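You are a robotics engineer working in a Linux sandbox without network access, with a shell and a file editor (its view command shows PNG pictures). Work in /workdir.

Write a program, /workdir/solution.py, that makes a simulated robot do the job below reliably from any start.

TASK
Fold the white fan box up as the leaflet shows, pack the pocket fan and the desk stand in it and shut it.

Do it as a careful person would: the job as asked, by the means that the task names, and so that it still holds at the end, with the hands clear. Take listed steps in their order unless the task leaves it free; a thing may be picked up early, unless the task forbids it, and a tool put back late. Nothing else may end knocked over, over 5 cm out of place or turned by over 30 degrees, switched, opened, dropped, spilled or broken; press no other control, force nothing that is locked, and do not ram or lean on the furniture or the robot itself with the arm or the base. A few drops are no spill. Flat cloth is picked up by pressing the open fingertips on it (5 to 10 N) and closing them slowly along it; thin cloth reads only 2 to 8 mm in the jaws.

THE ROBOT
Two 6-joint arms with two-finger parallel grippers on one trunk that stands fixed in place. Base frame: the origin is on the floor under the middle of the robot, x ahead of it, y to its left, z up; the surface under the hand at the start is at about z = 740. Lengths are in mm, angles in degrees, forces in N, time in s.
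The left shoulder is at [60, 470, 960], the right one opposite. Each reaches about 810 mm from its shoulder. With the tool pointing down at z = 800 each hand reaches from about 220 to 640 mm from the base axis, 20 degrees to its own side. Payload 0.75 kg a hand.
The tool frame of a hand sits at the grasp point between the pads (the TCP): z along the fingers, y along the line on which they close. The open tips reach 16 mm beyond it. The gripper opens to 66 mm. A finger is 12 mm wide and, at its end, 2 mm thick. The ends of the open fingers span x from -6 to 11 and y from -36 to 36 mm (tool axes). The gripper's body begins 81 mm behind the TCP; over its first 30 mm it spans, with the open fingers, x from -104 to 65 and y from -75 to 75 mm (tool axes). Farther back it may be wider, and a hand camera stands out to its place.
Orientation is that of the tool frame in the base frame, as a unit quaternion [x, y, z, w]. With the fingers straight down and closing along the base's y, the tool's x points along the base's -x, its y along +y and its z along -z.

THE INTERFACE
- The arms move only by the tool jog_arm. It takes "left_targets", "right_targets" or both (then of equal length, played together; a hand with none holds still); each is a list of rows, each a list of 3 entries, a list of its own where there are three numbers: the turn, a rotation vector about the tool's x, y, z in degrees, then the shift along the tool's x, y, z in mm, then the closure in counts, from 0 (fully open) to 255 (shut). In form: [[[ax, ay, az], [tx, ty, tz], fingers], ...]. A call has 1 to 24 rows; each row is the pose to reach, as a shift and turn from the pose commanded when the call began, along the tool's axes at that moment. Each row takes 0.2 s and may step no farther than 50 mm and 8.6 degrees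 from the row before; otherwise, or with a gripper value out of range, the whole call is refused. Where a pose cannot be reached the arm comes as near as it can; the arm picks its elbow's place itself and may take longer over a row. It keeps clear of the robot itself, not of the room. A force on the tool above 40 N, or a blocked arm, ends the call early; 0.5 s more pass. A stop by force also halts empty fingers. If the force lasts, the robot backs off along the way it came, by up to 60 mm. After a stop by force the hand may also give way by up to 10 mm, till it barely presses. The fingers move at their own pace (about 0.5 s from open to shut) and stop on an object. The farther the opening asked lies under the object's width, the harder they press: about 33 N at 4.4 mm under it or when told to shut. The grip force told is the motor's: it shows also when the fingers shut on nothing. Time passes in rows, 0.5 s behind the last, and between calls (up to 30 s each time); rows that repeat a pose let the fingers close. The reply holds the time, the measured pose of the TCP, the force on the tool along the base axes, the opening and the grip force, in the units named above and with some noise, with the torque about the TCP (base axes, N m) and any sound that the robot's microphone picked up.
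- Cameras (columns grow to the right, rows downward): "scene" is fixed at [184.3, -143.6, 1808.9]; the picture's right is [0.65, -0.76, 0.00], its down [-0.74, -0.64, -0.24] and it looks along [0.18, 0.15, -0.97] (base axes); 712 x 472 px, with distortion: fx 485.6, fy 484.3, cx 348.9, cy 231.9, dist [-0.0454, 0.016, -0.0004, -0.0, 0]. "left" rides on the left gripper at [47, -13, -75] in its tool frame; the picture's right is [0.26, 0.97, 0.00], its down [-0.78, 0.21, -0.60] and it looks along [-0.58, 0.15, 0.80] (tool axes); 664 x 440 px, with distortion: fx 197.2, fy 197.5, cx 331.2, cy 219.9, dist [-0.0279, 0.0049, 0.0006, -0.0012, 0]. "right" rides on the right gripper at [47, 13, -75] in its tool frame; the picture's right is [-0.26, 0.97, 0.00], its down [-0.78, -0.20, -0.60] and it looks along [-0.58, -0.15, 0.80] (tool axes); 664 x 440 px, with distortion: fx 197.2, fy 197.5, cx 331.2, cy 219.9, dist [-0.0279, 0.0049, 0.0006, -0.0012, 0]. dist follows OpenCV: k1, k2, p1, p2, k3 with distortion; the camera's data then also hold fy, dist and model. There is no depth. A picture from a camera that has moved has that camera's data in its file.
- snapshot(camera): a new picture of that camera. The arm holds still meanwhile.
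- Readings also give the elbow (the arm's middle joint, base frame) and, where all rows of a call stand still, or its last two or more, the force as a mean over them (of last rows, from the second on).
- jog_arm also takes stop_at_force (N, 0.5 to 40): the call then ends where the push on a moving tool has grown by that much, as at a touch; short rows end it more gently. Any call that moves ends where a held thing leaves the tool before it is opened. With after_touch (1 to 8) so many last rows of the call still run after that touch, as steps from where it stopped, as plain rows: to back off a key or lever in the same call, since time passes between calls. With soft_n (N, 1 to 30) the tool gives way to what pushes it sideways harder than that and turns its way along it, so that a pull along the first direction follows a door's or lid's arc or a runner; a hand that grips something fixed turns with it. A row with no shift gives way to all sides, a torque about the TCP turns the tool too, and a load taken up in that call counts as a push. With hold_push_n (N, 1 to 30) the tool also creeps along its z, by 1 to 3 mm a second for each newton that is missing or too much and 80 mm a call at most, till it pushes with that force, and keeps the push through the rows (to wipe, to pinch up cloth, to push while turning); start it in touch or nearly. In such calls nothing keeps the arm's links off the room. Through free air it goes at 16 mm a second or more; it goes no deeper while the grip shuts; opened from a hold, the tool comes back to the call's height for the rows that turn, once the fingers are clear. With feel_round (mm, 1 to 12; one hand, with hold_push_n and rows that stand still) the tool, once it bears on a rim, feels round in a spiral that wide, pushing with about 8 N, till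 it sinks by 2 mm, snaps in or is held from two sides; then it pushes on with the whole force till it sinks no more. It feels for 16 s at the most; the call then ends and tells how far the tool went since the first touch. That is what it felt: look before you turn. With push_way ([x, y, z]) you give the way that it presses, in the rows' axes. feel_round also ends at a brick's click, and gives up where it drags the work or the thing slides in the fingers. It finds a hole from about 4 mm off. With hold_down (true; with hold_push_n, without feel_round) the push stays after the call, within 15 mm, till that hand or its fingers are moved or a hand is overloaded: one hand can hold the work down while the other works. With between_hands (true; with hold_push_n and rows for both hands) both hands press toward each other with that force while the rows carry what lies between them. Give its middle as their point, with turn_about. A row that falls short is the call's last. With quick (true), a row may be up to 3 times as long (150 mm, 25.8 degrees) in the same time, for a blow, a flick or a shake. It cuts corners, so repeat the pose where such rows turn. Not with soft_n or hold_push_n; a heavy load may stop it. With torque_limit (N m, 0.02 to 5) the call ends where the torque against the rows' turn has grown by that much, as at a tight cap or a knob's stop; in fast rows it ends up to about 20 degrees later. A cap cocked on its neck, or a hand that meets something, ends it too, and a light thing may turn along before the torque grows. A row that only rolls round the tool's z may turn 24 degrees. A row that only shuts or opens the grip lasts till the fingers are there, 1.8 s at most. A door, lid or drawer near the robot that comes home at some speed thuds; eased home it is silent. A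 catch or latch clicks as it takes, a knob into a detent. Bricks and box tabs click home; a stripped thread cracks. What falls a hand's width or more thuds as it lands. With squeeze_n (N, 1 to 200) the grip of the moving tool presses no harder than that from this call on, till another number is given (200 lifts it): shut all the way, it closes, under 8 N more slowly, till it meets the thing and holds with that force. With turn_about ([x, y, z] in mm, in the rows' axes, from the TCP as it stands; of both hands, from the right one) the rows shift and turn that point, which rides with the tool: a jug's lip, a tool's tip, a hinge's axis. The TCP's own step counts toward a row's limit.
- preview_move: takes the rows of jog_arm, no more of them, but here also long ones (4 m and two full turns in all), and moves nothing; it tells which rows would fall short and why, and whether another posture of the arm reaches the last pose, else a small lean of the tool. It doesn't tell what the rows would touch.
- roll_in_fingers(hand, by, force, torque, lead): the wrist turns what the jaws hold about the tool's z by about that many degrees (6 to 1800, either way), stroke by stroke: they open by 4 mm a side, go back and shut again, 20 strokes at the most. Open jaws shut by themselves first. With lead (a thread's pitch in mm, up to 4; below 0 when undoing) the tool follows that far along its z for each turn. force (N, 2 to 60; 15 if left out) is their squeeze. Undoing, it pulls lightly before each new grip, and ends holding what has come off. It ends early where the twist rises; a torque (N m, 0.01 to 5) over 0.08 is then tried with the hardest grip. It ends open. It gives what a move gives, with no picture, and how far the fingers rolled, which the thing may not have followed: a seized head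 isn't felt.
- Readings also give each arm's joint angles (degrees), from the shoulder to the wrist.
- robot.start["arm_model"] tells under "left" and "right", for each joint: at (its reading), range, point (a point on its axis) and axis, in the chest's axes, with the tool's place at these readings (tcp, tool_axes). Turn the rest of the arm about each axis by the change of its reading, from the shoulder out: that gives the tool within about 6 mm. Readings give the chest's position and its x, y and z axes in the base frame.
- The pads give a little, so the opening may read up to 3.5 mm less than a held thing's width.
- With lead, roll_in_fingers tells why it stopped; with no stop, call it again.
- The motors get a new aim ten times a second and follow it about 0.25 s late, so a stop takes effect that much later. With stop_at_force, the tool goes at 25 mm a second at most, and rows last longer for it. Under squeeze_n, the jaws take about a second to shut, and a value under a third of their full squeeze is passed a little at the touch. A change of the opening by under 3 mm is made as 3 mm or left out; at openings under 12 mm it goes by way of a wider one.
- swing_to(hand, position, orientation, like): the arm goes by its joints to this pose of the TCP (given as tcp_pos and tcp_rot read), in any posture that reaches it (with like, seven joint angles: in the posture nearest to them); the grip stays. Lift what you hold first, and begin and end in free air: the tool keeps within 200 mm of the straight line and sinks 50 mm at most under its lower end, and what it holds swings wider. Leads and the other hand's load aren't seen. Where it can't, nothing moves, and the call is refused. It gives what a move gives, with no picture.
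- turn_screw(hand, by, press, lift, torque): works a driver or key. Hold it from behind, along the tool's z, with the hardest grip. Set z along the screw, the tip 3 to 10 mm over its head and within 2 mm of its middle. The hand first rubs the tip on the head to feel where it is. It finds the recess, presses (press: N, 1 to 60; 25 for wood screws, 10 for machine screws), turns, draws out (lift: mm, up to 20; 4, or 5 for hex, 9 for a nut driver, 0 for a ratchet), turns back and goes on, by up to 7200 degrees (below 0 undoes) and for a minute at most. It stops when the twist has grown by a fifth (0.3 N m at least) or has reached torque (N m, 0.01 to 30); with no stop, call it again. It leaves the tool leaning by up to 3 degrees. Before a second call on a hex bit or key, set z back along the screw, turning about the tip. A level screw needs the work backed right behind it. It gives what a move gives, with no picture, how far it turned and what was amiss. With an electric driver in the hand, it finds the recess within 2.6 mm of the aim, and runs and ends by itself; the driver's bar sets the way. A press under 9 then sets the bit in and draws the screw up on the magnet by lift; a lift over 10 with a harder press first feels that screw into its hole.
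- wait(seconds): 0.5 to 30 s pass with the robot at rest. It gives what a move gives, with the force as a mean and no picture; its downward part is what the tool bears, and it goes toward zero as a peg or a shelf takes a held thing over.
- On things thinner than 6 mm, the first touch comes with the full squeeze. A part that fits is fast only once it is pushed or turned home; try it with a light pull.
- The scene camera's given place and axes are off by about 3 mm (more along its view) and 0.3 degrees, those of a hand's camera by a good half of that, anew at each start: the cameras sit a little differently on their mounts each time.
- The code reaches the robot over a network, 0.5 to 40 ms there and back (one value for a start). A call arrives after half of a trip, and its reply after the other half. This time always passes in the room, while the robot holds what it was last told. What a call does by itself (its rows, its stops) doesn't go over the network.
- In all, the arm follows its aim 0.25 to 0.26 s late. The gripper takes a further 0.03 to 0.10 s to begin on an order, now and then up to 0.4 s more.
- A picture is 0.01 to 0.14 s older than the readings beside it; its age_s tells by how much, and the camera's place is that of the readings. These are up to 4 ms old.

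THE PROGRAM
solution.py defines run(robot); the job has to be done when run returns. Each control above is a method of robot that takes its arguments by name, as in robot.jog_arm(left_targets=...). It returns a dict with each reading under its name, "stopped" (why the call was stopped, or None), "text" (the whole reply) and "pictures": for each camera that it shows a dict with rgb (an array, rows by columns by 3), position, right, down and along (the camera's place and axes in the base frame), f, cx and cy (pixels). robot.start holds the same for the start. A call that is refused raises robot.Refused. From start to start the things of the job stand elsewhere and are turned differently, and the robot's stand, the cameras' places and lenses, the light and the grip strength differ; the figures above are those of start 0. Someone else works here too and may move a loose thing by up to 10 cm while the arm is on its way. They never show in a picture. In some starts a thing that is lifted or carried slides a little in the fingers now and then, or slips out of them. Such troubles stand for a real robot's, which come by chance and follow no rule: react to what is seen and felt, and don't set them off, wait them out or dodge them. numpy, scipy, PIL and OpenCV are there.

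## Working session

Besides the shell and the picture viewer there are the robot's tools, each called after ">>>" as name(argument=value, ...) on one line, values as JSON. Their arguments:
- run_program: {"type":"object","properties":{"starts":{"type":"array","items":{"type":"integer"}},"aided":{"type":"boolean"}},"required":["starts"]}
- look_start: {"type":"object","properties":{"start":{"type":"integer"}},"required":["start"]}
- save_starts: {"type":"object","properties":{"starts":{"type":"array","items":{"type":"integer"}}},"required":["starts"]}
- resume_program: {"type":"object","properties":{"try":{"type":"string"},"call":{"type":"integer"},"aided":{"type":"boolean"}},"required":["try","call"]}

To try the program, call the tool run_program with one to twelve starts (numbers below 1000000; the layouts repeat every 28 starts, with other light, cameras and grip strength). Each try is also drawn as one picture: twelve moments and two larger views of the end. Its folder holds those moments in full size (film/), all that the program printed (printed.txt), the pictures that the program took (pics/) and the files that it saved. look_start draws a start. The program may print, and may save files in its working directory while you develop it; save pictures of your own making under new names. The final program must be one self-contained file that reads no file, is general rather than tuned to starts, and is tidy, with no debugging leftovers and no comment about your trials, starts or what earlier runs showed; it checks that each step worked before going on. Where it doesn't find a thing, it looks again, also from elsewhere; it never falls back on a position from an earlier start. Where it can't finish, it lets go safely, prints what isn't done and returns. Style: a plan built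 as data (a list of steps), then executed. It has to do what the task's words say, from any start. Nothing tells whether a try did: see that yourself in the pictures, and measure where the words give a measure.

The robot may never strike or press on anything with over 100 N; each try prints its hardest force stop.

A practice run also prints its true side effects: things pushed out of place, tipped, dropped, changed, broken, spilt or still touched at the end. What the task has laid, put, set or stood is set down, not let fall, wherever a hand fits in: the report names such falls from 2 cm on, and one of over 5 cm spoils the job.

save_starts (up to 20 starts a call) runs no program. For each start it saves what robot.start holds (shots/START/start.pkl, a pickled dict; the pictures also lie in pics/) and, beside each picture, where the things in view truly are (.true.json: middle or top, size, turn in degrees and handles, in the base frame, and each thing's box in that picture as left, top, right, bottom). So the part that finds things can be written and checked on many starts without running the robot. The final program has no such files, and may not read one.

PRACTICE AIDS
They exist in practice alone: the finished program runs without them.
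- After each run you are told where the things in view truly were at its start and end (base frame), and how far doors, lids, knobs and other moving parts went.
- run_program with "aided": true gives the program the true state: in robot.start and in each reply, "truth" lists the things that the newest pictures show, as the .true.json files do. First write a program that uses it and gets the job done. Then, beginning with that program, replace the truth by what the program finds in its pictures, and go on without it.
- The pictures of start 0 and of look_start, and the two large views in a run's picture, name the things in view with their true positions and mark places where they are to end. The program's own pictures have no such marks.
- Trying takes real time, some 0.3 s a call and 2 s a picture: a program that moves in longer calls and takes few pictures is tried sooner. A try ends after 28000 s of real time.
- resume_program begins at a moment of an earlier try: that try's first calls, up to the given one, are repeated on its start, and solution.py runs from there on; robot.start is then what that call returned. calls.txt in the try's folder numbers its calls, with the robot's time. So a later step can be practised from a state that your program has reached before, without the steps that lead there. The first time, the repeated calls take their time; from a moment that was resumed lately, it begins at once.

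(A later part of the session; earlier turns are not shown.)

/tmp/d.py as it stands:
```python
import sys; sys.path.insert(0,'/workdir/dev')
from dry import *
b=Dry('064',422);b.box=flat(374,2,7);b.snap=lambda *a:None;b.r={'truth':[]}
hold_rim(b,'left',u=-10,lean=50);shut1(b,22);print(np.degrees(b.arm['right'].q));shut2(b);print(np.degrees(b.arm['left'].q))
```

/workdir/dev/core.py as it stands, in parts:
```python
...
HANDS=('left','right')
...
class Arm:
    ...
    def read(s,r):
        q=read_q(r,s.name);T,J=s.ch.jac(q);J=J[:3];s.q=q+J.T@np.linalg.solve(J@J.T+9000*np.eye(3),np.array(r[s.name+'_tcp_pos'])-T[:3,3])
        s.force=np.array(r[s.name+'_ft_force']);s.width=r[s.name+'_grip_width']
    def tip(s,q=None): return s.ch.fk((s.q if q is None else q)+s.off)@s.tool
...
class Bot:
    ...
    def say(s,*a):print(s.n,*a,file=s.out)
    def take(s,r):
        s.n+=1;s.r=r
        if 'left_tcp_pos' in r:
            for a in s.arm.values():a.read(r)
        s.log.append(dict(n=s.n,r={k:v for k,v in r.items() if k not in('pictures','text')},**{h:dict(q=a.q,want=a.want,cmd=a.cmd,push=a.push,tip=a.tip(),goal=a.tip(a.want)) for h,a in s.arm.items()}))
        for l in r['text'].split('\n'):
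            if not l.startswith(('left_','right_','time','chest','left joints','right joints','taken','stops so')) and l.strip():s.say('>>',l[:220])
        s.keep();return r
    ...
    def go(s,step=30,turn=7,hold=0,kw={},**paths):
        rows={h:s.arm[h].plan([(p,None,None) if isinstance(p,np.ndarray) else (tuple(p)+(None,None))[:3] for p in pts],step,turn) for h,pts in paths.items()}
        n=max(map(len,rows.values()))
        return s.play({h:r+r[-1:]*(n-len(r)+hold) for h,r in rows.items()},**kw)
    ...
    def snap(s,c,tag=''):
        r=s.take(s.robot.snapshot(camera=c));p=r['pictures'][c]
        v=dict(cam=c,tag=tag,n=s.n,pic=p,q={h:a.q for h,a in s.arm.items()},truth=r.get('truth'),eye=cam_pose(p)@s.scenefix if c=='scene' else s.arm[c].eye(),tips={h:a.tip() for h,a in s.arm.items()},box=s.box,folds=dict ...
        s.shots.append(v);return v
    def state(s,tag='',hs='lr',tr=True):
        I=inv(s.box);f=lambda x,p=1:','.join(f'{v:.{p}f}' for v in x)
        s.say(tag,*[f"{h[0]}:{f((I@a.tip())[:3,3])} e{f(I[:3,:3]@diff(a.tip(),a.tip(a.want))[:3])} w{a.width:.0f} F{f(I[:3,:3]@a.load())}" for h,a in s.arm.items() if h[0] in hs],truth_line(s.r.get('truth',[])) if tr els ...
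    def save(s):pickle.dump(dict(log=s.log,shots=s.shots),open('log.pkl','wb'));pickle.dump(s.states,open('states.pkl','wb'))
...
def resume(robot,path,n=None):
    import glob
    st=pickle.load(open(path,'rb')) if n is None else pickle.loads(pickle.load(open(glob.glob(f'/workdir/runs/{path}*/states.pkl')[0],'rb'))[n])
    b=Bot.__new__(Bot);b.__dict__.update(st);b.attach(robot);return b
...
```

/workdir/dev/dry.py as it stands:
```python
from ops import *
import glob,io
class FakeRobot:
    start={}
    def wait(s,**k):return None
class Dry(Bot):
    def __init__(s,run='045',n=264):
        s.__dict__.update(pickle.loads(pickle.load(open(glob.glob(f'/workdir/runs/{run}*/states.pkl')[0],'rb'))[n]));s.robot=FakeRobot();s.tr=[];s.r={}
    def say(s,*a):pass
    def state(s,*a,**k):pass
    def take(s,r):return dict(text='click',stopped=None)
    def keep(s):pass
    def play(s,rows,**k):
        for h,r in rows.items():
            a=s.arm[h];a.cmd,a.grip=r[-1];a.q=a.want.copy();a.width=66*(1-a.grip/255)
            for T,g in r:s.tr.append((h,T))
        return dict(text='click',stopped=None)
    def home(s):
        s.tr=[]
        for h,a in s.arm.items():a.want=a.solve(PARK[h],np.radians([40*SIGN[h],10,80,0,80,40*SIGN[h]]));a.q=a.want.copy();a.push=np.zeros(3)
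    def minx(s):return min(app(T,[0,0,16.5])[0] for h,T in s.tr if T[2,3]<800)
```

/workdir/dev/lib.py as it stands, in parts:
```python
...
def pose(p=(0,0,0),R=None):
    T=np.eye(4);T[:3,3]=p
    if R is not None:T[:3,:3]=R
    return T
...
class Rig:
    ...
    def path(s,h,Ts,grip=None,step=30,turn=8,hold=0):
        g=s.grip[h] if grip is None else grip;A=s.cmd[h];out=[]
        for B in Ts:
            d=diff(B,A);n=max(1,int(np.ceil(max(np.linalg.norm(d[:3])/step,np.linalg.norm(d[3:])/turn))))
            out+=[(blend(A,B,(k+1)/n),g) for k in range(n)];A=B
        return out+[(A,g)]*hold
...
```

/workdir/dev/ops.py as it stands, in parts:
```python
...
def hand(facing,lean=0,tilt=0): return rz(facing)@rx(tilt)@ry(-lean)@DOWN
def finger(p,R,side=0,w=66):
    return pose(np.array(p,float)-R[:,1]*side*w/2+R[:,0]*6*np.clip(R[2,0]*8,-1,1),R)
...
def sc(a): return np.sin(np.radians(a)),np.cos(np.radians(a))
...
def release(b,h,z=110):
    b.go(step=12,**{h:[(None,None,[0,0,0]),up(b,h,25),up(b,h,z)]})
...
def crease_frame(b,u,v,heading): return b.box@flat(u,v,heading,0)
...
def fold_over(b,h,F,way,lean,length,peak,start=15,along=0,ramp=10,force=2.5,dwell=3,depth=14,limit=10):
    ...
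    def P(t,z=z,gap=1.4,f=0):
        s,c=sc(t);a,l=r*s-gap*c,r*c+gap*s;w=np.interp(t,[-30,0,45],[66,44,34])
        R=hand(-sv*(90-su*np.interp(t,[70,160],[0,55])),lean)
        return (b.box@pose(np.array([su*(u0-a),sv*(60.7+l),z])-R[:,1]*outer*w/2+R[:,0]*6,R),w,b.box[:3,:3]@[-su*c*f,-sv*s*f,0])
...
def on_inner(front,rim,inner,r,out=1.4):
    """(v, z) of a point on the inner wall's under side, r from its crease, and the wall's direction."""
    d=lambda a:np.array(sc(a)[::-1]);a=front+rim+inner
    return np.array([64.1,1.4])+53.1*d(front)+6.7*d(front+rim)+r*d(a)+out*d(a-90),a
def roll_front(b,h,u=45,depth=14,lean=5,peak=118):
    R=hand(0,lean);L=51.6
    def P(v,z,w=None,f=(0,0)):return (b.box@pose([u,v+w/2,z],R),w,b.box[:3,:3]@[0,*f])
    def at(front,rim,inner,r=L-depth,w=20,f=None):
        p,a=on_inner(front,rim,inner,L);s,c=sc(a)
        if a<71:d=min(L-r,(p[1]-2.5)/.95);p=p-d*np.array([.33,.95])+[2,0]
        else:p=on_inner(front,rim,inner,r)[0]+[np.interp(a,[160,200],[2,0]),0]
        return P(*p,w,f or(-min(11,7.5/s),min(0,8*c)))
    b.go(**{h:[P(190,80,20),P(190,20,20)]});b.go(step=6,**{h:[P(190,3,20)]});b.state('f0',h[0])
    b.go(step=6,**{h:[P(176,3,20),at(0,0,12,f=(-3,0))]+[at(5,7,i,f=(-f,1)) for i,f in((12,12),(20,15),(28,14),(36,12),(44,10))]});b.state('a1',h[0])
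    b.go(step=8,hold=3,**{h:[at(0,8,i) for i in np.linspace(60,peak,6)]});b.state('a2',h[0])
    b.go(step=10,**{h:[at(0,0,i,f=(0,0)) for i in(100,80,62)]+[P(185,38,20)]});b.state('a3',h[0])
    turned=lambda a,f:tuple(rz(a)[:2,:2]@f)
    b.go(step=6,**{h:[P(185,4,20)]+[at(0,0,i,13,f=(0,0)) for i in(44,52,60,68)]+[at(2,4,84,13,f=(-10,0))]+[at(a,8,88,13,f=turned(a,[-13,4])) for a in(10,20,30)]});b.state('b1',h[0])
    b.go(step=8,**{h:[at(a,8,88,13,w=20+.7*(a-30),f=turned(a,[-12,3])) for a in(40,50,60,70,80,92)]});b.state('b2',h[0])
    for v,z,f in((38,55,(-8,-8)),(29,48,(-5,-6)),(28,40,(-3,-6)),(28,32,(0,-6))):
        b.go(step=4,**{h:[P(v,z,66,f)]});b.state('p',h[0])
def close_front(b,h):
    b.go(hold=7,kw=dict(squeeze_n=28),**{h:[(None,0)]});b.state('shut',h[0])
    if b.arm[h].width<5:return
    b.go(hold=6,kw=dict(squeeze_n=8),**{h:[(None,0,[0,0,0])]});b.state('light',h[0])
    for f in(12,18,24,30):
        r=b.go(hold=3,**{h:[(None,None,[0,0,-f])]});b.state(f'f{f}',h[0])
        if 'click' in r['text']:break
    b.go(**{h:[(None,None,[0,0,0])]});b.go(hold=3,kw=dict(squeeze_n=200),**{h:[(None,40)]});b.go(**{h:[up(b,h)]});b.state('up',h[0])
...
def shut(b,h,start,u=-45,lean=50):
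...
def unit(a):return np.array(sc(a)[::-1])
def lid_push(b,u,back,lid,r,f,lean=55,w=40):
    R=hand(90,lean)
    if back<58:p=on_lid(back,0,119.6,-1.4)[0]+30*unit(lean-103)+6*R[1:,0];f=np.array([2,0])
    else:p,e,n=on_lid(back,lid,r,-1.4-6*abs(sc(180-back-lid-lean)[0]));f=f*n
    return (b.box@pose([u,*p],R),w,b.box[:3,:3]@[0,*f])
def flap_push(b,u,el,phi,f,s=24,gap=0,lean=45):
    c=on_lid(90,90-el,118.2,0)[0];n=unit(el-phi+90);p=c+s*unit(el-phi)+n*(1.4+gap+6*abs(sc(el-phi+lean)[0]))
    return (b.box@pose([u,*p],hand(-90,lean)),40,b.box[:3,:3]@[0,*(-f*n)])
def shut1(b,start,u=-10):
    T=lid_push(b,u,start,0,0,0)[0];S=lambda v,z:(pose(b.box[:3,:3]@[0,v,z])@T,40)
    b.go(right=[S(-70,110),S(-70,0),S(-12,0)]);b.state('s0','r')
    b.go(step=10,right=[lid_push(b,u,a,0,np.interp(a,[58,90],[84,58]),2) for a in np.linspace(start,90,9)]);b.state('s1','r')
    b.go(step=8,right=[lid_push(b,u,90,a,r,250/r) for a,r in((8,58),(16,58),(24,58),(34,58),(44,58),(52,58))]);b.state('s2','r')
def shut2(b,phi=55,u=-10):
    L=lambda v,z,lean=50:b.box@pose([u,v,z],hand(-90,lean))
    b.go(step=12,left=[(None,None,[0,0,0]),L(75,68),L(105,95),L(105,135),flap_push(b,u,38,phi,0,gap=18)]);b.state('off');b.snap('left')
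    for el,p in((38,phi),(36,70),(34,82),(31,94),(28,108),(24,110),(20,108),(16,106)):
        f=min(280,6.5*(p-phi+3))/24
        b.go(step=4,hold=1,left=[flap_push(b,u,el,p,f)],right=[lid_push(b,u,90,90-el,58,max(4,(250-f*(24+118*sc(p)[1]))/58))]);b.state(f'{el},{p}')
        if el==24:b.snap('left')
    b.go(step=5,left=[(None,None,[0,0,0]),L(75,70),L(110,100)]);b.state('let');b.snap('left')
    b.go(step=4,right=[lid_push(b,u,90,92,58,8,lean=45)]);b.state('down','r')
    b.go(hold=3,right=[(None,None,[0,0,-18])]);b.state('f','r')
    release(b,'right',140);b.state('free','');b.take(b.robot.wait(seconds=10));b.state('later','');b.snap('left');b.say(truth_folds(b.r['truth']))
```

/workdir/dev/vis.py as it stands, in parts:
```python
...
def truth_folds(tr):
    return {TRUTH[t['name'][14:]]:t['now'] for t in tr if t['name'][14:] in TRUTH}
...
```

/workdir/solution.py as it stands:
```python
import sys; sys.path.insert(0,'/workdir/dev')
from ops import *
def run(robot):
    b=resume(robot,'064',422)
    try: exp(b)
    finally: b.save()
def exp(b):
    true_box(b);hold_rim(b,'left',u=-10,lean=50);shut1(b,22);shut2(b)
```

```bash
cd /workdir; dev/o 2 -4
```

```text
runs/068_start21
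424 rim l:-8.1,58.3,59.8 e1.9,0.7,-0.2 w31 F-0.6,-2.2,-18.5 | 375,0,741 y7 back=22 front=90 inner=99 Fbe=85 Fw=99 Fs=90 lid=-2 flap=52 Nbe=81 Nw=99 Ns=89 rim=80
425 s0 r:-9.2,-219.3,36.6 e0.8,0.7,-1.0 w42 F-0.5,-0.6,1.4 | 375,0,741 y7
426 s1 r:-7.4,-69.8,112.6 e2.6,-0.8,0.3 w42 F-3.1,0.7,0.5 | 375,0,742 y7 back=86 Fbe=89 lid=6 Nbe=89
427 s2 r:-4.0,-24.5,91.9 e6.0,-4.1,-0.6 w42 F-3.4,4.7,-3.0 | 375,0,741 y7 back=90 lid=50
428 off l:-6.5,61.2,138.4 e3.5,2.7,-2.9 w41 F-2.4,-1.2,2.0 r:-5.1,-22.2,91.6 e4.9,-1.9,-0.9 w42 F-4.8,0.8,-1.0 | 374,3,741 y6
430 38,55 l:-6.6,56.3,120.9 e3.4,3.1,-3.2 w41 F-1.7,-3.0,1.0 r:-5.2,-22.0,91.5 e4.8,-1.6,-1.0 w42 F-4.9,0.2,-0.5 | 374,3,741 y6 flap=66
431 36,70 l:-7.4,56.9,103.8 e2.6,4.1,-8.7 w41 F-5.2,2.1,4.5 r:-8.2,-19.4,88.5 e1.8,-0.3,-2.6 w42 F-4.2,-1.8,0.7 | 374,3,741 y6 lid=55 flap=77
432 34,82 l:-8.4,57.0,93.6 e1.6,5.8,-10.1 w41 F-3.2,-6.8,1.4 r:-9.0,-18.7,85.9 e1.1,-0.7,-3.8 w42 F-3.4,-1.0,0.8 | 373,2,741 y7 lid=60 flap=80
433 31,94 l:-7.2,55.5,88.5 e2.8,4.5,-6.8 w41 F-3.2,-9.4,0.5 r:-7.8,-18.3,84.3 e2.2,-1.9,-3.1 w42 F-2.5,1.5,-0.7 | 374,2,741 y7 back=89 lid=63 flap=86
434 28,108 l:-5.7,50.2,85.4 e4.3,1.0,-1.6 w41 F-2.5,-11.4,1.1 r:-7.1,-18.4,79.6 e2.9,-3.6,-5.5 w42 F-3.6,2.7,-1.6 | 375,0,741 y7 back=87 lid=71
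435 24,110 l:-3.7,49.0,84.8 e6.3,-1.9,6.0 w41 F-2.5,-12.8,-4.0 r:-5.0,-19.3,79.1 e5.0,-6.4,-2.8 w42 F-1.5,8.5,-7.2 | 377,0,741 y7 lid=73 flap=84
437 20,108 l:-3.0,48.7,84.6 e7.0,-4.6,13.6 w41 F-0.9,-16.3,-11.3 r:-4.3,-19.6,78.9 e5.7,-8.4,0.2 w42 F2.1,14.1,-11.8 | 377,1,741 y7 back=86
438 16,106 l:-0.9,49.5,83.9 e9.1,-5.7,21.0 w42 F2.0,-23.4,-19.5 r:-1.9,-18.7,78.8 e8.1,-8.9,3.6 w41 F3.3,17.0,-14.9 | 379,1,741 y7
439 let l:-9.5,110.1,98.4 e0.5,0.1,-1.6 w41 F-1.4,1.9,2.6 r:-10.8,-9.5,69.6 e-0.8,0.3,-5.6 w39 F-4.2,-4.2,0.4 | 374,0,741 y7 back=90 lid=81 flap=54 Nbe=91
441 down r:-5.3,-6.8,64.3 e4.7,-0.8,6.3 w39 F0.4,4.9,-15.0 | 374,0,741 y7 lid=86 flap=26
442 f r:-5.1,-6.9,63.3 e4.9,-1.0,5.3 w39 F0.5,4.1,-22.3 | 374,0,741 y7 flap=14
443 free | 371,13,741 y6 back=71 lid=56 flap=34 Nbe=88
444 later | 371,13,741 y6
445 {'flap': 33.5, 'lid': 55.9, 'rim': 80.6, 'front': 89.5, 'inner': 98.6, 'near wing': 98.4, 'back': 70.0, 'far wing': 99.3, 'near back ear': 88.1, 'far back ear': 88.4, 'near side': 89.1, 'far side': 89.7}
```

```bash
cd /workdir; python3 - <<'E'
s=open('dev/ops.py').read()
a=s.index('def shut2')
s=s[:a]+'''def follow(b,tag,trim,gain=.3,most=7,step=5,**paths):
    for k in range(len(next(iter(paths.values())))):
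        b.go(step=step,**{h:[(p[k][0],p[k][1],p[k][2]+trim[h])] for h,p in paths.items()});b.state(f'{tag}{k}',[h[0] for h in paths])
        for h in paths:
            a=b.arm[h];trim[h]=np.clip(trim[h]+gain*(a.tip(a.want)-a.tip())[:3,3],-most,most)
def shut2(b,phi=55,u=-10,s=28):
    L=lambda v,z,lean=50:b.box@pose([u,v,z],hand(-90,lean));trim={h:np.zeros(3) for h in HANDS}
    b.go(step=12,left=[(None,None,[0,0,0]),L(75,68),L(105,95),L(105,140),flap_push(b,u,40,phi,0,s,gap=18)]);b.state('off');b.snap('left')
    K=[(40,phi),(40,70),(40,82),(40,94),(39,104),(38,112),(36,114),(32,114),(28,113),(24,111),(20,109),(16,107)]
    F=[min(260,6*(p-phi))/s*sc(p-el)[0] for el,p in K]
    follow(b,'t',trim,left=[flap_push(b,u,el,p,0,s)[:2]+(b.box[:3,:3]@[0,-f,0],) for (el,p),f in zip(K,F)],right=[lid_push(b,u,90,90-el,58,0)[:2]+(b.box[:3,:3]@[0,1.5+.7*f,-3.5],) for (el,p),f in zip(K,F)])
    b.snap('left')
    b.go(step=5,left=[(None,None,[0,0,0]),L(75,70),L(110,100)],right=[(None,None,[0,0,-5])]);b.state('let');b.snap('left')
    b.go(step=4,right=[lid_push(b,u,90,92,58,8,lean=45)]);b.state('down','r')
    b.go(hold=3,right=[(None,None,[0,0,-18])]);b.state('f','r')
    release(b,'right',170);b.state('free','');b.take(b.robot.wait(seconds=10));b.state('later','');b.snap('left');b.say(truth_folds(b.r['truth']))
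'''
s=s.replace("(44,58),(52,58))]","(44,58),(50,58))]")
open('dev/ops.py','w').write(s)
E
ulimit -v 2500000; export OMP_NUM_THREADS=1; timeout 100 python3 /tmp/d.py 2>&1 | tail -3
```

```text
[  39.3   34.6  101.    83.4   45.5 -123.4]
[  36.5   19.8  124.    94.1   33.6 -129.6]
```

>>> resume_program(try="064_start21", call=422, aided=true)

```text
start 21: the program ran to its end; ended at 824 s after 27 calls; force stops 0; side effects: none; picture: runs/069_start21/film.png
truly, at the start (base frame, mm): white fan box middle [393.0, 94.0, 741.0], turned -178.0 degrees; pocket fan middle [329.0, 394.0, 751.0], turned 43.0 degrees; white fan box inside top [393.0, 93.0, 743.0], turned -178.0 degrees; desk stand middle [471.0, -259.0, 748.0], turned -125.0 degrees; white fan box inner wall middle [388.0, 244.0, 741.0], turned to -0.0 degrees (shut 90.0, open 0.0); white fan box wall top middle [389.0, 215.0, 741.0], turned to -0.0 degrees (shut 90.0, open 0.0); white fan box front wall middle [390.0, 185.0, 741.0], turned to -0.0 degrees (shut 90.0, open 0.0); white fan box left front ear middle [543.0, 189.0, 741.0], turned to -0.0 degrees (shut 90.0, open 0.0); white fan box right back ear middle [243.0, -1.0, 741.0], turned to 0.0 degrees (shut 90.0, open 0.0); white fan box right lid wing middle [258.0, -90.0, 741.0], turned to 0.0 degrees (shut 90.0, open 0.0); white fan box back wall middle [396.0, 4.0, 741.0], turned to -0.0 degrees (shut 90.0, open 0.0); white fan box right side middle [240.0, 89.0, 741.0], turned to 0.0 degrees (shut 90.0, open 0.0); white fan box lid middle [399.0, -82.0, 741.0], turned to -0.0 degrees (shut 90.0, open 0.0); white fan box left side middle [546.0, 99.0, 741.0], turned to 0.0 degrees (shut 90.0, open 0.0); white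 fan box lid flap middle [402.0, -163.0, 741.0], turned to -0.0 degrees (shut 90.0, open 0.0); white fan box right front ear middle [237.0, 179.0, 741.0], turned to -0.0 degrees (shut 90.0, open 0.0)
truly, at the end (base frame, mm): white fan box middle [366.0, 9.0, 741.0], turned -173.0 degrees; white fan box wall top middle [359.0, 70.0, 795.0], turned to 80.5 degrees (shut 90.0, open 0.0); white fan box front wall middle [359.0, 73.0, 768.0], turned to 89.5 degrees (shut 90.0, open 0.0); white fan box inner wall middle [360.0, 66.0, 770.0], turned to 98.6 degrees (shut 90.0, open 0.0); white fan box lid flap middle [360.0, 61.0, 766.0], turned to 84.4 degrees (shut 90.0, open 0.0); white fan box lid middle [367.0, 2.0, 791.0], turned to 95.3 degrees (shut 90.0, open 0.0); white fan box back wall middle [374.0, -56.0, 768.0], turned to 87.9 degrees (shut 90.0, open 0.0); white fan box right lid wing middle [248.0, -10.0, 772.0], turned to 98.2 degrees (shut 90.0, open 0.0); white fan box right side middle [241.0, -5.0, 768.0], turned to 89.8 degrees (shut 90.0, open 0.0); white fan box left lid wing middle [485.0, 17.0, 772.0], turned to 98.9 degrees (shut 90.0, open 0.0); white fan box left side middle [492.0, 23.0, 768.0], turned to 89.8 degrees (shut 90.0, open 0.0); leaflet middle [737.0, 29.0, 873.0], turned -90.0 degrees
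truly, parts that move: white fan box inner wall turns from 90 (shut) to 0 (open) degrees: -0 at the start, -0 to 98.7 on the way, 98.6 at the end; white fan box wall top turns from 90 (shut) to 0 (open) degrees: -0 at the start, -0 to 80.5 on the way, 80.5 at the end; white fan box front wall turns from 90 (shut) to 0 (open) degrees: -0 at the start, -0 to 90.3 on the way, 89.5 at the end; white fan box left front ear turns from 90 (shut) to 0 (open) degrees: -0 at the start, -0 to -0 on the way, -0 at the end; white fan box right back ear turns from 90 (shut) to 0 (open) degrees: 0 at the start, 0 to 90.1 on the way, 89.7 at the end; white fan box right lid wing turns from 90 (shut) to 0 (open) degrees: 0 at the start, 0 to 98.6 on the way, 98.2 at the end; white fan box back wall turns from 90 (shut) to 0 (open) degrees: -0 at the start, -0 to 90.5 on the way, 87.9 at the end; white fan box right side turns from 90 (shut) to 0 (open) degrees: 0 at the start, 0 to 89.8 on the way, 89.8 at the end
```

```bash
cd /workdir; N=22 dev/o 2 -4
```

```text
runs/069_start21
425 s0 r:-9.1,-218.9,36.6 e0.9,1.0,-0.9 w42 F-2.3,-2.6,3.1 | 375,0,741 y6
426 s1 r:-6.6,-70.1,113.0 e3.4,-1.2,0.7 w42 F-3.2,1.6,-0.1 | 375,0,742 y6 back=86 Fbe=89 lid=6 Nbe=89
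427 s2 r:-3.2,-26.7,93.3 e6.8,-5.1,-0.6 w42 F-2.8,6.8,-3.6 | 375,0,741 y6 back=90 lid=46
428 off l:-6.4,62.0,141.3 e3.6,2.7,-3.4 w40 F-4.1,0.7,2.1 r:-6.0,-22.6,93.5 e4.0,-1.0,-0.3 w42 F-3.4,1.5,-1.5 | 372,4,741 y6
430 t0 l:-5.7,57.4,125.2 e4.3,2.7,-2.1 w40 F-3.5,0.2,1.7 r:-5.9,-22.5,93.1 e4.1,-0.9,-0.8 w42 F-4.1,-0.6,-1.1 | 372,5,741 y6 flap=69
431 t1 l:-5.7,53.8,117.1 e4.3,1.6,-1.7 w40 F-3.0,-5.1,2.5 r:-5.8,-22.2,92.8 e4.2,-0.6,-1.0 w42 F-6.5,-0.9,0.0 | 372,5,741 y6 flap=80
432 t2 l:-5.9,49.1,113.7 e4.1,0.7,0.9 w40 F-6.2,-3.5,1.3 r:-5.8,-22.2,92.7 e4.2,-0.7,-1.1 w42 F-7.9,0.7,0.5 | 372,5,741 y6 flap=89
433 t3 l:-5.9,45.8,110.4 e4.1,1.0,1.4 w40 F-5.3,-10.5,-0.3 r:-5.9,-22.2,92.7 e4.1,-0.6,-1.1 w42 F-8.9,3.2,0.7 | 372,5,741 y6 flap=98
434 t4 l:-7.0,41.6,107.5 e3.0,-1.1,2.7 w40 F-8.3,-7.2,-0.2 r:-6.1,-22.2,92.6 e3.9,-1.2,-0.6 w42 F-8.4,6.9,-0.3 | 371,5,741 y6 flap=108
435 t5 l:-13.2,37.8,102.5 e-3.2,-3.1,1.1 w40 F-5.7,-6.6,0.0 r:-6.5,-21.6,92.1 e3.5,-1.3,-0.4 w42 F-8.8,8.9,-1.3 | 371,5,741 y6 flap=119
436 t6 l:-14.7,38.5,97.0 e-4.7,-3.4,-0.3 w40 F-4.7,-4.1,1.2 r:-7.7,-19.2,92.3 e2.3,-0.1,1.2 w42 F-9.3,8.7,-2.8 | 370,7,741 y6 flap=124
437 t7 l:-13.8,41.4,88.9 e-3.8,-3.6,-1.0 w40 F-4.7,-1.1,3.1 r:-8.4,-16.5,90.2 e1.6,0.4,2.0 w42 F-9.2,8.4,-4.2 | 369,7,741 y6 lid=52
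438 t8 l:-12.4,45.1,81.5 e-2.4,-2.9,-0.8 w40 F-4.5,0.1,3.5 r:-8.9,-14.1,86.8 e1.1,0.7,1.7 w42 F-9.4,7.7,-4.6 | 368,7,741 y6 lid=57
439 t9 l:-11.4,48.6,73.6 e-1.4,-2.2,-1.1 w40 F-3.3,-1.6,3.4 r:-9.3,-11.6,82.9 e0.7,1.4,1.0 w42 F-9.2,7.4,-4.5 | 368,7,741 y6 lid=63
440 t10 l:-10.3,51.6,65.2 e-0.3,-1.4,-1.6 w40 F-3.6,-1.2,4.3 r:-10.8,-9.7,78.4 e-0.8,1.6,-0.3 w42 F-8.8,6.1,-3.7 | 367,7,741 y7 lid=69 flap=120
441 t11 l:-10.5,52.9,58.7 e-0.5,-1.8,-0.1 w40 F-1.9,-2.9,2.9 r:-10.8,-8.4,75.5 e-0.8,1.4,0.2 w42 F-8.0,6.6,-4.4 | 367,7,741 y7 lid=73
443 let l:-9.8,110.5,98.0 e0.2,0.5,-2.0 w40 F-1.2,2.1,3.1 r:-10.2,-7.3,72.9 e-0.1,2.4,-2.4 w42 F-4.2,-6.8,-0.2 | 367,11,741 y7 back=86 lid=80 flap=94
445 down r:-9.4,-3.4,58.9 e0.6,2.5,0.8 w42 F-2.1,-4.1,-6.0 | 366,9,741 y7 back=88 lid=95 flap=85
446 f r:-9.3,-3.8,58.7 e0.7,2.2,0.7 w42 F0.6,-0.8,-16.1 | 366,9,741 y7
447 free | 366,9,741 y7
448 later | 366,9,741 y7
449 {'rim': 80.5, 'front': 89.5, 'inner': 98.6, 'flap': 84.4, 'lid': 95.3, 'back': 87.9, 'near wing': 98.2, 'near side': 89.8, 'near back ear': 89.7, 'far wing': 98.9, 'far back ear': 89.5, 'far side': 89.8}
```

```bash
cd /workdir
for r in 042 043 044; do echo == $r; tail -n +6 runs/${r}_start21/solution.py | cut -c1-200; cut -c1-170 runs/${r}_start21/out.txt; done
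```

```text
== 042
    finally: b.save()
def exp(b):
    grab_base(b,'right',-45);nudge(b,'left',1);rest(b,'left');release(b,'right')
    grab_base(b,'right',45);nudge(b,'left',-1);rest(b,'left');release(b,'right');look(b)
    b.go(left=[b.box@pose([-30,150,110],hand(0))])
    pinch_up(b,'left',crease_frame(b,0,123.9,90),-1,0,51.6,along=30,x0=-2,roll=30)
    b.go(left=[b.box@pose([-30,150,110],hand(0))]);rest(b,'left');look(b)
    hold(b,'right',-40,-12,lean=38,force=22,w=6)
    b.go(left=[b.box@pose([45,190,110],hand(0))])
    roll_front(b,'left');close_front(b,'left')
    b.go(left=[(None,None,[0,0,-10])]);b.state('down','l')
    b.go(left=[(None,None,[0,0,0])])
    b.go(hold=3,left=[(None,40)]);b.state('open','l')
    b.go(left=[up(b,'left')]);b.state('up','l');b.snap('left')
190 hold r:-42.4,-9.7,6.3 e2.6,2.1,0.5 w6 F-2.2,-3.3,-18.9 
193 nudge l:97.5,38.5,40.3 e4.5,3.6,-2.8 w60 F-5.8,1.7,3.0 | 391,16,741 y-7 Fbe=85 Ffe=85 Fs=92 Nbe=86 Nfe=86 Ns=88
194 nudged l:114.3,35.8,89.8 e1.3,0.9,-3.4 w60 F-4.4,2.9,3.1 | 391,16,741 y-7
198 hold r:44.8,-10.7,6.5 e-0.2,1.1,0.7 w6 F0.2,-0.7,-21.5 
201 nudge l:-95.2,34.0,41.4 e-2.2,-1.0,-1.8 w61 F1.8,0.9,2.8 | 391,16,741 y-7 Ns=92
202 nudged l:-111.0,34.5,92.7 e2.0,-0.4,-0.5 w61 F-1.8,-0.0,1.3 | 391,16,741 y-7 Ns=88
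208 locate 3 3 [ 0.2  0.8 -1.3] res [1.1 1.8 1.7] box [391.1  17.8] -6.9 | 392,16,742 y-7
217 held l:-30.5,148.0,15.2 e-0.5,-3.5,-0.3 w49 F-0.1,-1.4,-16.9 | 392,18,742 y-7 inner=26 rim=6
219 free l:-28.7,155.3,70.7 e1.3,0.4,0.7 w66 F-0.7,-0.4,-0.5 | 392,13,742 y-7 inner=11 rim=-0
225 locate 3 3 [ 0.5 -3.3 -0. ] res [1.4 1.9 1.1] box [391.2  14.5] -6.9 | 392,13,742 y-7
227 hold r:-38.2,-6.5,7.4 e1.8,0.7,0.9 w7 F-0.8,-1.4,-20.9 
230 f0 l:44.4,201.2,1.6 e-0.6,1.2,-1.4 w20 F-0.6,-0.2,1.6 | 389,14,741 y-7
231 f1 l:47.6,172.1,47.0 e2.6,9.6,-0.4 w19 F0.5,-9.9,0.6 | 389,14,741 y-7 front=13 inner=24 rim=12
232 f2 l:47.7,106.3,97.3 e2.7,0.9,2.8 w60 F-2.3,-4.2,-1.4 | 390,14,741 y-8 front=65 inner=31 Ffe=88 Fs=89 rim=16
233 f3 l:47.6,57.0,60.1 e2.7,3.4,1.0 w65 F0.6,-4.3,-4.5 | 390,14,741 y-8 front=90 inner=34 Ffe=90 Nfe=90 rim=54
234 p l:46.9,56.7,46.2 e1.9,3.7,-3.8 w66 F-2.5,-1.2,-2.6 | 390,14,741 y-8 rim=74
235 p l:47.0,56.3,42.5 e2.0,2.3,-1.5 w66 F-1.5,-1.5,-4.6 | 390,14,741 y-8 rim=78
236 p l:46.9,58.0,36.9 e1.9,2.0,-1.1 w66 F-1.8,-1.1,-4.5 | 390,14,741 y-8 rim=86
237 30 l:44.1,53.5,35.1 e-0.8,-2.5,-3.0 w31 F-4.0,3.9,-1.0 | 390,14,741 y-7 front=88 inner=38 Ns=90 rim=95
238 shut l:44.1,59.7,34.3 e-0.9,3.7,-3.7 w16 F1.5,-3.5,-5.1 | 390,14,741 y-7 inner=63 rim=97
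239 down l:44.1,59.7,34.3 e-0.9,3.7,-3.7 w16 F1.5,-2.5,-9.1 | 390,14,741 y-7
241 open l:43.7,58.7,34.8 e-1.3,2.7,-3.2 w40 F1.7,-2.1,0.6 | 390,15,741 y-7 inner=48 rim=88
242 up l:44.9,58.4,108.4 e-0.0,2.4,-1.6 w40 F-0.4,-0.4,1.0 | 390,15,741 y-7 front=51 inner=34 Ffe=87 Nfe=86 Ns=88 rim=55
== 043
    finally: b.save()
def exp(b):
    b.go(left=[b.box@pose([30,150,110],hand(0))]);release(b,'right');look(b)
    h='left';P=lambda z:b.box@pose([0,59.5,z],hand(-90,5))
    b.go(**{h:[(P(85),20)]});b.go(step=6,**{h:[P(66),P(58)]});b.state('rim','l')
    for f in(5,10,15,20,25,30):
        r=b.go(hold=1,**{h:[(None,None,[0,0,-f])]});b.state('rim',h[0])
    release(b,h);b.state('up','l');b.snap('left');look(b)
262 locate 3 3 [ 3.6 -7.7 -1.5] res [1.9 4.9 2.4] box [399.    8.1] -7.5 | 400,7,742 y-8 front=90 inner=108 Fbe=85 Fs=90 Nbe=87 Ns=89 rim=70
264 rim l:1.2,60.8,57.1 e1.2,1.3,-0.9 w20 F-0.8,-0.4,0.7 | 400,7,742 y-8
265 rim l:1.3,60.8,56.9 e1.3,1.3,-1.1 w20 F-1.5,-0.2,-4.1 | 400,7,742 y-8
266 rim l:1.4,60.8,56.8 e1.4,1.3,-1.2 w20 F-1.7,-0.1,-8.9 | 400,7,742 y-8
267 rim l:1.4,60.6,56.8 e1.4,1.1,-1.2 w20 F-2.6,0.7,-13.2 | 400,7,741 y-8
268 rim l:1.4,60.7,56.7 e1.4,1.2,-1.3 w20 F-3.3,1.0,-17.9 | 400,7,742 y-8
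269 rim l:1.4,60.7,56.6 e1.4,1.2,-1.4 w20 F-3.3,1.1,-22.8 | 400,7,742 y-8
270 rim l:1.4,60.7,56.6 e1.4,1.2,-1.4 w20 F-3.3,1.1,-27.8 | 400,7,742 y-8
271 up l:1.1,61.3,105.6 e1.2,1.7,-4.4 w20 F-2.3,0.8,3.7 | 400,9,742 y-8
276 locate 3 3 [-0.9  1.   0.2] res [2.2 4.6 2.2] box [398.2   9.3] -7.3 | 400,9,742 y-8
== 044
    finally: b.save()
def exp(b):
    h='left'
    for u,v,lean in((0,55,0),(65,57,0)):
        P=lambda z:b.box@pose([u,v,z],hand(-90,lean))
        b.go(**{h:[(P(85),20)]});b.go(step=6,**{h:[P(66)]});b.settle(h);b.go(step=3,**{h:[P(58)]});b.state('rim','l')
        for f in(8,16,24,30,35):
            r=b.go(hold=3,**{h:[(None,None,[0,0,-f])]});b.state('rim',h[0]);f=truth_folds(r['truth']);b.say(f.get('rim'),f.get('inner'),r['left_ft_force'])
        b.take(b.robot.wait(seconds=5));b.state('rim',h[0]);b.snap('left');b.snap('right')
        release(b,h);b.state('up','l')
282 rim l:0.8,55.4,57.9 e0.8,0.4,-0.1 w20 F-1.2,0.8,0.9 | 400,9,742 y-8 front=90 inner=107 Fbe=85 Fs=90 Nbe=87 Ns=89 rim=70
283 rim l:0.9,55.5,57.0 e0.9,0.5,-1.0 w20 F-2.5,1.9,-5.6 | 400,9,742 y-8
283 70.3 107.1 [5.8, -7.3, 15.6]
284 rim l:0.8,55.5,56.9 e0.8,0.5,-1.1 w20 F-2.0,1.5,-13.9 | 400,9,742 y-8
284 70.4 106.9 [-3.5, 4.5, 20.5]
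285 rim l:0.8,55.5,56.8 e0.8,0.5,-1.2 w20 F-2.1,1.5,-21.8 | 400,9,742 y-8
285 70.6 106.7 [-0.3, 0.6, 30.4]
286 rim l:0.9,55.6,56.7 e0.9,0.6,-1.3 w20 F-2.2,1.5,-27.7 | 400,9,742 y-8
286 70.8 106.5 [5.2, -7.8, 37.0]
287 >> stopped in row 2 (left hand): the force on the tool passed its limit at 43 N (the readings are from after the stop); the commanded pose is now the measured one
287 rim l:0.8,55.7,57.2 e0.0,0.0,0.0 w20 F0.0,0.0,0.0 | 400,9,741 y-8
287 70.4 106.8 [-1.3, 1.7, 3.2]
288 rim l:1.0,55.5,57.2 e0.1,-0.2,0.0 w20 F-0.2,0.2,0.1 | 400,8,741 y-8
291 up l:0.2,55.8,106.0 e-0.6,0.1,-4.0 w20 F-2.5,2.3,4.1 | 399,9,742 y-8
297 rim l:64.6,56.9,58.8 e-0.4,-0.1,0.8 w20 F-0.0,0.2,-0.3 | 399,9,742 y-8
298 rim l:64.4,57.0,56.9 e-0.6,0.0,-1.1 w20 F-0.9,1.0,-6.7 | 399,9,742 y-8
298 70.3 106.2 [-4.5, 5.1, 13.8]
299 rim l:64.5,57.0,56.7 e-0.5,0.0,-1.3 w20 F-1.2,1.1,-14.5 | 399,9,741 y-8 inner=106
299 70.6 105.8 [2.9, -3.5, 23.0]
300 rim l:64.5,56.9,56.6 e-0.5,-0.1,-1.4 w20 F-2.2,2.0,-21.7 | 399,9,741 y-8
300 70.8 105.5 [1.3, -2.5, 30.0]
301 >> stopped in row 4 (left hand): the force on the tool passed its limit at 40 N (the readings are from after the stop); the commanded pose is now the measured one
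301 rim l:64.4,57.2,57.0 e0.0,0.0,0.0 w20 F0.0,0.0,0.0 | 399,9,741 y-8
301 70.4 105.8 [-1.4, 2.5, 2.6]
302 >> stopped in row 4 (left hand): the force on the tool passed its limit at 41 N (the readings are from after the stop); the commanded pose is now the measured one
302 rim l:64.6,57.1,57.1 e0.0,0.0,0.0 w20 F0.0,0.0,0.0 | 399,9,742 y-8
302 70.4 105.8 [-0.2, 0.6, 2.3]
303 rim l:64.5,57.1,57.2 e-0.1,-0.0,0.1 w20 F0.2,-0.1,-0.1 | 400,9,742 y-8
306 up l:63.8,58.1,105.4 e-0.7,1.0,-4.6 w20 F-1.4,0.9,3.3 | 400,9,742 y-8
```

```bash
cd /workdir; for r in 046 047 048 049; do echo == $r; grep -m1 resume runs/${r}_start21/solution.py; tail -n +7 runs/${r}_start21/solution.py | cut -c1-200|head -12; cut -c1-150 runs/${r}_start21/out.txt | head -16; done
```

```text
== 046
    b=resume(robot,'042',227)
def exp(b):
    b.go(left=[b.box@pose([45,190,110],hand(0))])
    roll_front(b,'left');close_front(b,'left')
    b.snap('left')
230 f0 l:44.0,201.7,1.0 e-1.0,1.7,-2.0 w20 F-0.2,-0.7,1.6 | 389,14,741 y-7 inner=11 Fbe=85 Ffe=85 Fs=92 Nbe=86 Nfe=86 Ns=88
231 a1 l:50.0,179.3,28.1 e5.0,16.6,-1.4 w18 F-1.7,-18.1,-0.3 | 390,13,741 y-8 front=3 inner=24 rim=10
232 a2 l:50.2,119.9,38.2 e5.2,2.2,3.2 w20 F-3.4,-7.8,-3.6 | 391,12,741 y-9 front=-0 inner=103
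233 a3 l:48.1,178.9,22.1 e3.1,18.9,0.1 w18 F5.3,-14.4,-7.1 | 392,12,741 y-9 inner=37 rim=-1
234 b1 l:50.6,114.8,56.1 e5.6,0.5,6.2 w20 F-3.3,-8.7,-3.4 | 396,7,741 y-12 front=10 inner=91 rim=7
235 b2 l:41.0,74.2,47.9 e-4.0,2.8,-9.9 w64 F-1.1,-0.8,0.2 | 396,7,741 y-12 front=0 inner=53 rim=-0
236 p l:40.1,62.3,46.5 e-4.9,-3.7,-5.5 w64 F-0.1,-1.6,-1.6 | 396,7,741 y-12
237 p l:40.6,61.7,37.3 e-4.4,0.7,-6.7 w64 F0.7,-2.7,-1.9 | 396,7,741 y-12
238 p l:41.9,64.1,24.5 e-3.1,3.1,-7.5 w64 F0.3,-0.7,-1.5 | 396,7,741 y-12
239 shut l:41.3,65.5,21.3 e-3.7,4.5,-10.7 w0 F-0.4,-0.2,0.9 | 396,7,741 y-12
240 light l:42.0,65.0,21.4 e-3.0,4.0,-10.6 w0 F-1.8,0.9,7.8 | 396,7,741 y-12
241 f12 l:37.4,68.8,12.6 e-7.6,7.8,-19.4 w0 F-0.3,-0.4,0.5 | 396,7,741 y-12
242 f18 l:33.8,71.7,4.3 e-11.2,10.7,-27.7 w0 F-1.8,0.8,1.6 | 396,7,741 y-12
243 f24 l:32.8,72.6,2.2 e-12.1,11.5,-29.8 w0 F-1.7,0.7,-3.1 | 396,7,741 y-12
244 f30 l:32.8,72.6,2.1 e-12.2,11.6,-29.9 w0 F-1.7,0.4,-8.9 | 396,8,741 y-12
247 up l:44.2,62.9,108.5 e-0.8,1.9,-1.5 w40 F0.5,-0.8,0.6 | 396,8,741 y-12
== 047
    b=resume(robot,'042',227)
def exp(b):
    b.go(left=[b.box@pose([45,190,110],hand(0))])
    roll_front(b,'left');close_front(b,'left')
    b.snap('left')
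230 f0 l:43.3,201.8,0.3 e-1.7,1.8,-2.7 w20 F-0.6,0.3,2.6 | 389,14,741 y-7 inner=11 Fbe=85 Ffe=85 Fs=92 Nbe=86 Nfe=86 Ns=88
231 a1 l:50.8,169.9,39.0 e5.8,9.0,2.9 w18 F-1.7,-17.4,-1.7 | 391,13,741 y-8 front=4 inner=33 rim=14
232 a2 l:48.6,112.9,35.6 e3.6,-2.0,2.1 w20 F-5.3,-7.0,-2.4 | 391,13,741 y-8 front=-0 inner=115 rim=11
233 a3 l:45.8,196.1,37.9 e0.8,1.1,-0.1 w20 F-1.3,-0.6,0.9 | 391,13,741 y-8 inner=58 rim=1
235 b1 l:46.5,111.6,53.4 e1.5,-4.7,2.3 w19 F-4.7,-6.4,2.0 | 391,13,741 y-8 front=11 inner=103 rim=8
236 b2 l:38.8,73.3,49.3 e-6.2,1.8,-10.8 w63 F0.0,-1.5,-1.6 | 391,13,741 y-8 front=0 inner=58 rim=0
237 p l:39.7,61.0,46.5 e-5.3,-5.1,-5.5 w66 F-1.2,-0.1,-0.5 | 391,13,741 y-8
238 p l:41.8,59.9,36.6 e-3.2,-1.1,-7.4 w66 F-3.0,0.9,1.2 | 391,13,741 y-8
239 p l:40.7,63.9,22.5 e-4.3,2.9,-9.5 w66 F0.2,0.4,-0.1 | 391,13,741 y-8
240 shut l:41.0,65.8,19.3 e-4.0,4.7,-12.7 w0 F-1.4,0.9,2.8 | 391,13,741 y-8
241 light l:42.0,65.2,20.9 e-3.0,4.2,-11.1 w0 F-1.3,0.8,7.5 | 391,13,741 y-8
242 f12 l:38.7,66.6,15.2 e-6.3,5.6,-16.8 w0 F-1.2,1.0,-0.5 | 391,13,741 y-8
243 f18 l:35.1,69.6,5.7 e-9.8,8.6,-26.3 w0 F-2.2,1.8,0.8 | 391,13,741 y-8
244 f24 l:33.3,71.3,1.9 e-11.7,10.3,-30.1 w0 F-2.1,1.6,-2.7 | 391,13,741 y-8
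245 f30 l:33.3,71.4,1.8 e-11.7,10.4,-30.2 w0 F-2.4,1.5,-8.3 | 391,14,741 y-8
248 up l:45.6,62.8,109.2 e0.6,1.8,-0.8 w40 F0.5,-1.3,0.0 | 391,14,741 y-8
== 048
    b=resume(robot,'042',227)
def exp(b):
    b.go(left=[b.box@pose([45,190,110],hand(0))])
    roll_front(b,'left');close_front(b,'left')
    b.snap('left')
230 f0 l:44.1,201.7,0.8 e-0.9,1.7,-2.2 w20 F-0.6,-0.5,2.2 | 389,14,741 y-7 inner=11 Fbe=85 Ffe=85 Fs=92 Nbe=86 Nfe=86 Ns=88
231 a1 l:50.7,169.8,39.2 e5.8,8.8,3.0 w18 F-1.8,-17.3,-1.7 | 391,13,741 y-8 front=4 inner=33 rim=14
232 a2 l:48.7,113.2,35.8 e3.7,-1.7,2.2 w20 F-5.1,-7.3,-2.7 | 391,13,741 y-8 front=-0 inner=114 rim=11
233 a3 l:45.7,195.1,38.3 e0.7,0.1,0.3 w20 F-0.6,-0.1,0.1 | 391,13,741 y-8 inner=58 rim=1
235 b1 l:48.3,122.3,41.2 e3.3,1.4,-2.2 w19 F-7.4,-11.6,3.3 | 391,13,741 y-8 front=22 inner=92 rim=7
236 b2 l:40.4,89.1,44.4 e-4.6,8.7,-16.3 w64 F-0.7,-5.0,-1.4 | 391,13,741 y-8 front=5 inner=87 rim=4
237 p l:40.0,71.2,46.2 e-5.0,0.2,-8.8 w64 F1.3,-8.0,-2.9 | 391,13,741 y-8 front=11 inner=104 rim=7
238 p l:40.6,65.4,41.5 e-4.4,3.4,-6.5 w64 F2.4,-7.7,-3.4 | 391,13,741 y-8 inner=114
239 p l:41.5,63.0,33.6 e-3.5,2.0,-6.4 w64 F1.7,-4.3,-3.1 | 391,13,741 y-8 front=6 inner=126
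240 p l:42.5,63.3,27.1 e-2.4,2.3,-4.9 w64 F-0.2,0.1,-2.7 | 391,13,741 y-8 front=-0 inner=132
241 shut l:40.8,67.5,21.7 e-4.2,6.5,-10.3 w0 F1.3,-2.3,-0.7 | 391,13,741 y-8 front=7 inner=77 rim=0
== 049
    b=resume(robot,'045',264)
def exp(b):
    release(b,'right');look(b)
    drag(b,flat(412,35,-4),dict(left=(0,10),right=(0,-220)));look(b)
    hold(b,'left',0,0,lean=15,force=22,w=40)
    for F,way,L in(((122,-191,0),1,45),((-122,-191,180),-1,45),((0,-235.2,-90),1,44.5)):
        Fr=crease_frame(b,*F);pinch_up(b,'right',Fr,way,15,L,roll=30);fold_over(b,'right',Fr,way,15,L,172,dwell=4,limit=8)
        b.go(right=[up(b,'right')]);b.snap('scene')
269 locate 3 3 [ 2.5 -5.  -1.2] res [2.2 4.9 2.1] box [398.2  10.9] -7.2 | 400,10,742 y-8 front=90 inner=99 Fbe=85 Fs=90 Nbe=87 Ns=89 rim=80
271 hold l:-1.7,4.2,3.3 e-1.7,0.1,-0.5 w21 F0.8,-0.3,-10.2 r:7.2,-202.5,21.4 e7.2,11.5,17.6 w20 F-0.2,-0.4,-31.8 
272 dragged l:9.1,34.6,3.2 e-2.4,2.3,-0.7 w18 F8.0,7.7,-11.1 r:40.3,-164.1,33.1 e16.6,21.4,29.3 w20 F0.0,0.7,-30.3 | 414,36,741 y-7
278 locate 3 3 [ 0.2  1.8 -2.4] res [1.6 4.4 2.2] box [412.5  37.1] -6.7 | 414,36,742 y-7
280 hold l:-0.1,-4.4,3.7 e-0.1,1.4,-0.6 w39 F0.1,-1.0,-22.5 
289 held r:126.8,-182.7,18.4 e-8.4,2.5,1.0 w52 F14.8,10.6,-30.6 | 413,35,741 y-8
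291 free r:148.6,-171.7,106.0 e9.1,13.5,34.4 w66 F-0.8,-0.9,-20.3 | 413,35,741 y-8
294 60 r:115.4,-168.7,66.2 e3.6,16.5,34.0 w66 F1.9,2.3,-23.4 | 413,35,741 y-8
295 peak r:66.5,-172.7,37.7 e7.3,12.5,23.3 w66 F0.7,0.0,-20.3 | 413,35,741 y-8
297 held r:62.4,-175.9,29.2 e3.1,9.4,14.9 w66 F-1.7,-1.9,-19.5 | 413,35,741 y-8
298 held r:62.1,-176.1,28.8 e2.8,9.1,14.5 w66 F-1.6,-1.8,-19.4 | 413,35,741 y-8
299 free r:120.4,-173.8,119.5 e8.6,11.4,37.3 w66 F0.5,1.7,-23.9 | 413,35,741 y-8
307 >> right hand out of reach, approached as far as the arm can: row 4 (row 4: the arm would meet the robot's body; short by 4.0 mm and 1.0 degrees)
```

```bash
cd /workdir; python3 - <<'E'
s=open('dev/ops.py').read()
a=s.index('def roll_front');c=s.index('def close_front')
s=s[:a]+'''def lift_front(b,h,u=40,s=10,lean=5,tilt=-27,top=90):
    R=rx(tilt)@hand(0,lean);P=lambda p,f=(0,0):(b.box@finger([u,*p],R,1),66,b.box[:3,:3]@[0,*f])
    def at(a):
        p,d=on_inner(a,5,72,s);return P(p,np.interp(a,[0,30,90],[11,9,8])*unit(d+75))
    b.go(step=12,**{h:[P((165,70)),P((165,25)),P((140,s)),P((130,s))]});b.state('l0',h[0])
    trim={h:np.zeros(3)};follow(b,'l',trim,most=5,**{h:[at(a) for a in(0,8,16,26,38,50,62,74,84,top)]})
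    b.go(step=10,**{h:[at(a)[:2] +((0,0,0),) for a in(75,60,48)]+[P((125,55)),P((125,115))]});b.state('lifted',h[0])
def roll_front(b,h,u=40,s=36,lean=5):
    R=hand(0,lean);P=lambda p,f=(0,0),w=66:(b.box@finger([u,*p],R,-1,w),w,b.box[:3,:3]@[0,*f])
    def at(front,rim,inner,f):
        p,d=on_inner(front,rim,inner,s);return P(p+2*unit(0)*sc(d)[0],f*unit(d+75))
    b.go(**{h:[P((115,115)),P((110,80))]});b.state('r0',h[0]);trim={h:np.zeros(3)}
    follow(b,'r',trim,most=4,step=6,**{h:[at(*k) for k in((55,3,60,1),(66,5,68,3),(78,7,76,4),(90,9,84,5),(92,15,95,6),(92,25,100,6))]})
    for v,z,w in((33,36,48),(37,32,33),(44,30,24)):
        T=P((v,z),(0,-2),w);b.go(step=5,**{h:[(T[0],None,T[2])]});b.state('m',h[0]);b.go(hold=2,**{h:[(None,w)]});b.state('c',h[0])
'''+s[c:]
open('dev/ops.py','w').write(s)
E
cat > solution.py <<'E'
import sys; sys.path.insert(0,'/workdir/dev')
from ops import *
def run(robot):
    b=resume(robot,'042',227)
    try: exp(b)
    finally: b.save()
def exp(b):
    b.go(left=[b.box@pose([40,150,110],hand(0))])
    fold_over(b,'left',crease_frame(b,0,123.9,90),-1,5,51.6,116,start=12,along=-40,dwell=4,limit=10)
    lift_front(b,'left');roll_front(b,'left')
    b.go(hold=7,kw=dict(squeeze_n=28),left=[(None,0)]);b.state('shut','l')
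E
cat > /tmp/d.py <<'E'
import sys; sys.path.insert(0,'/workdir/dev');sys.path.insert(0,'/workdir')
from dry import *
import solution
b=Dry(sys.argv[1],int(sys.argv[2]));b.snap=lambda *a:None;b.r={'truth':[]}
solution.exp(b);print('dry ok')
E
ulimit -v 2500000; export OMP_NUM_THREADS=1; timeout 100 python3 /tmp/d.py 042 227 2>&1 | tail -3
```

```text
dry ok
```

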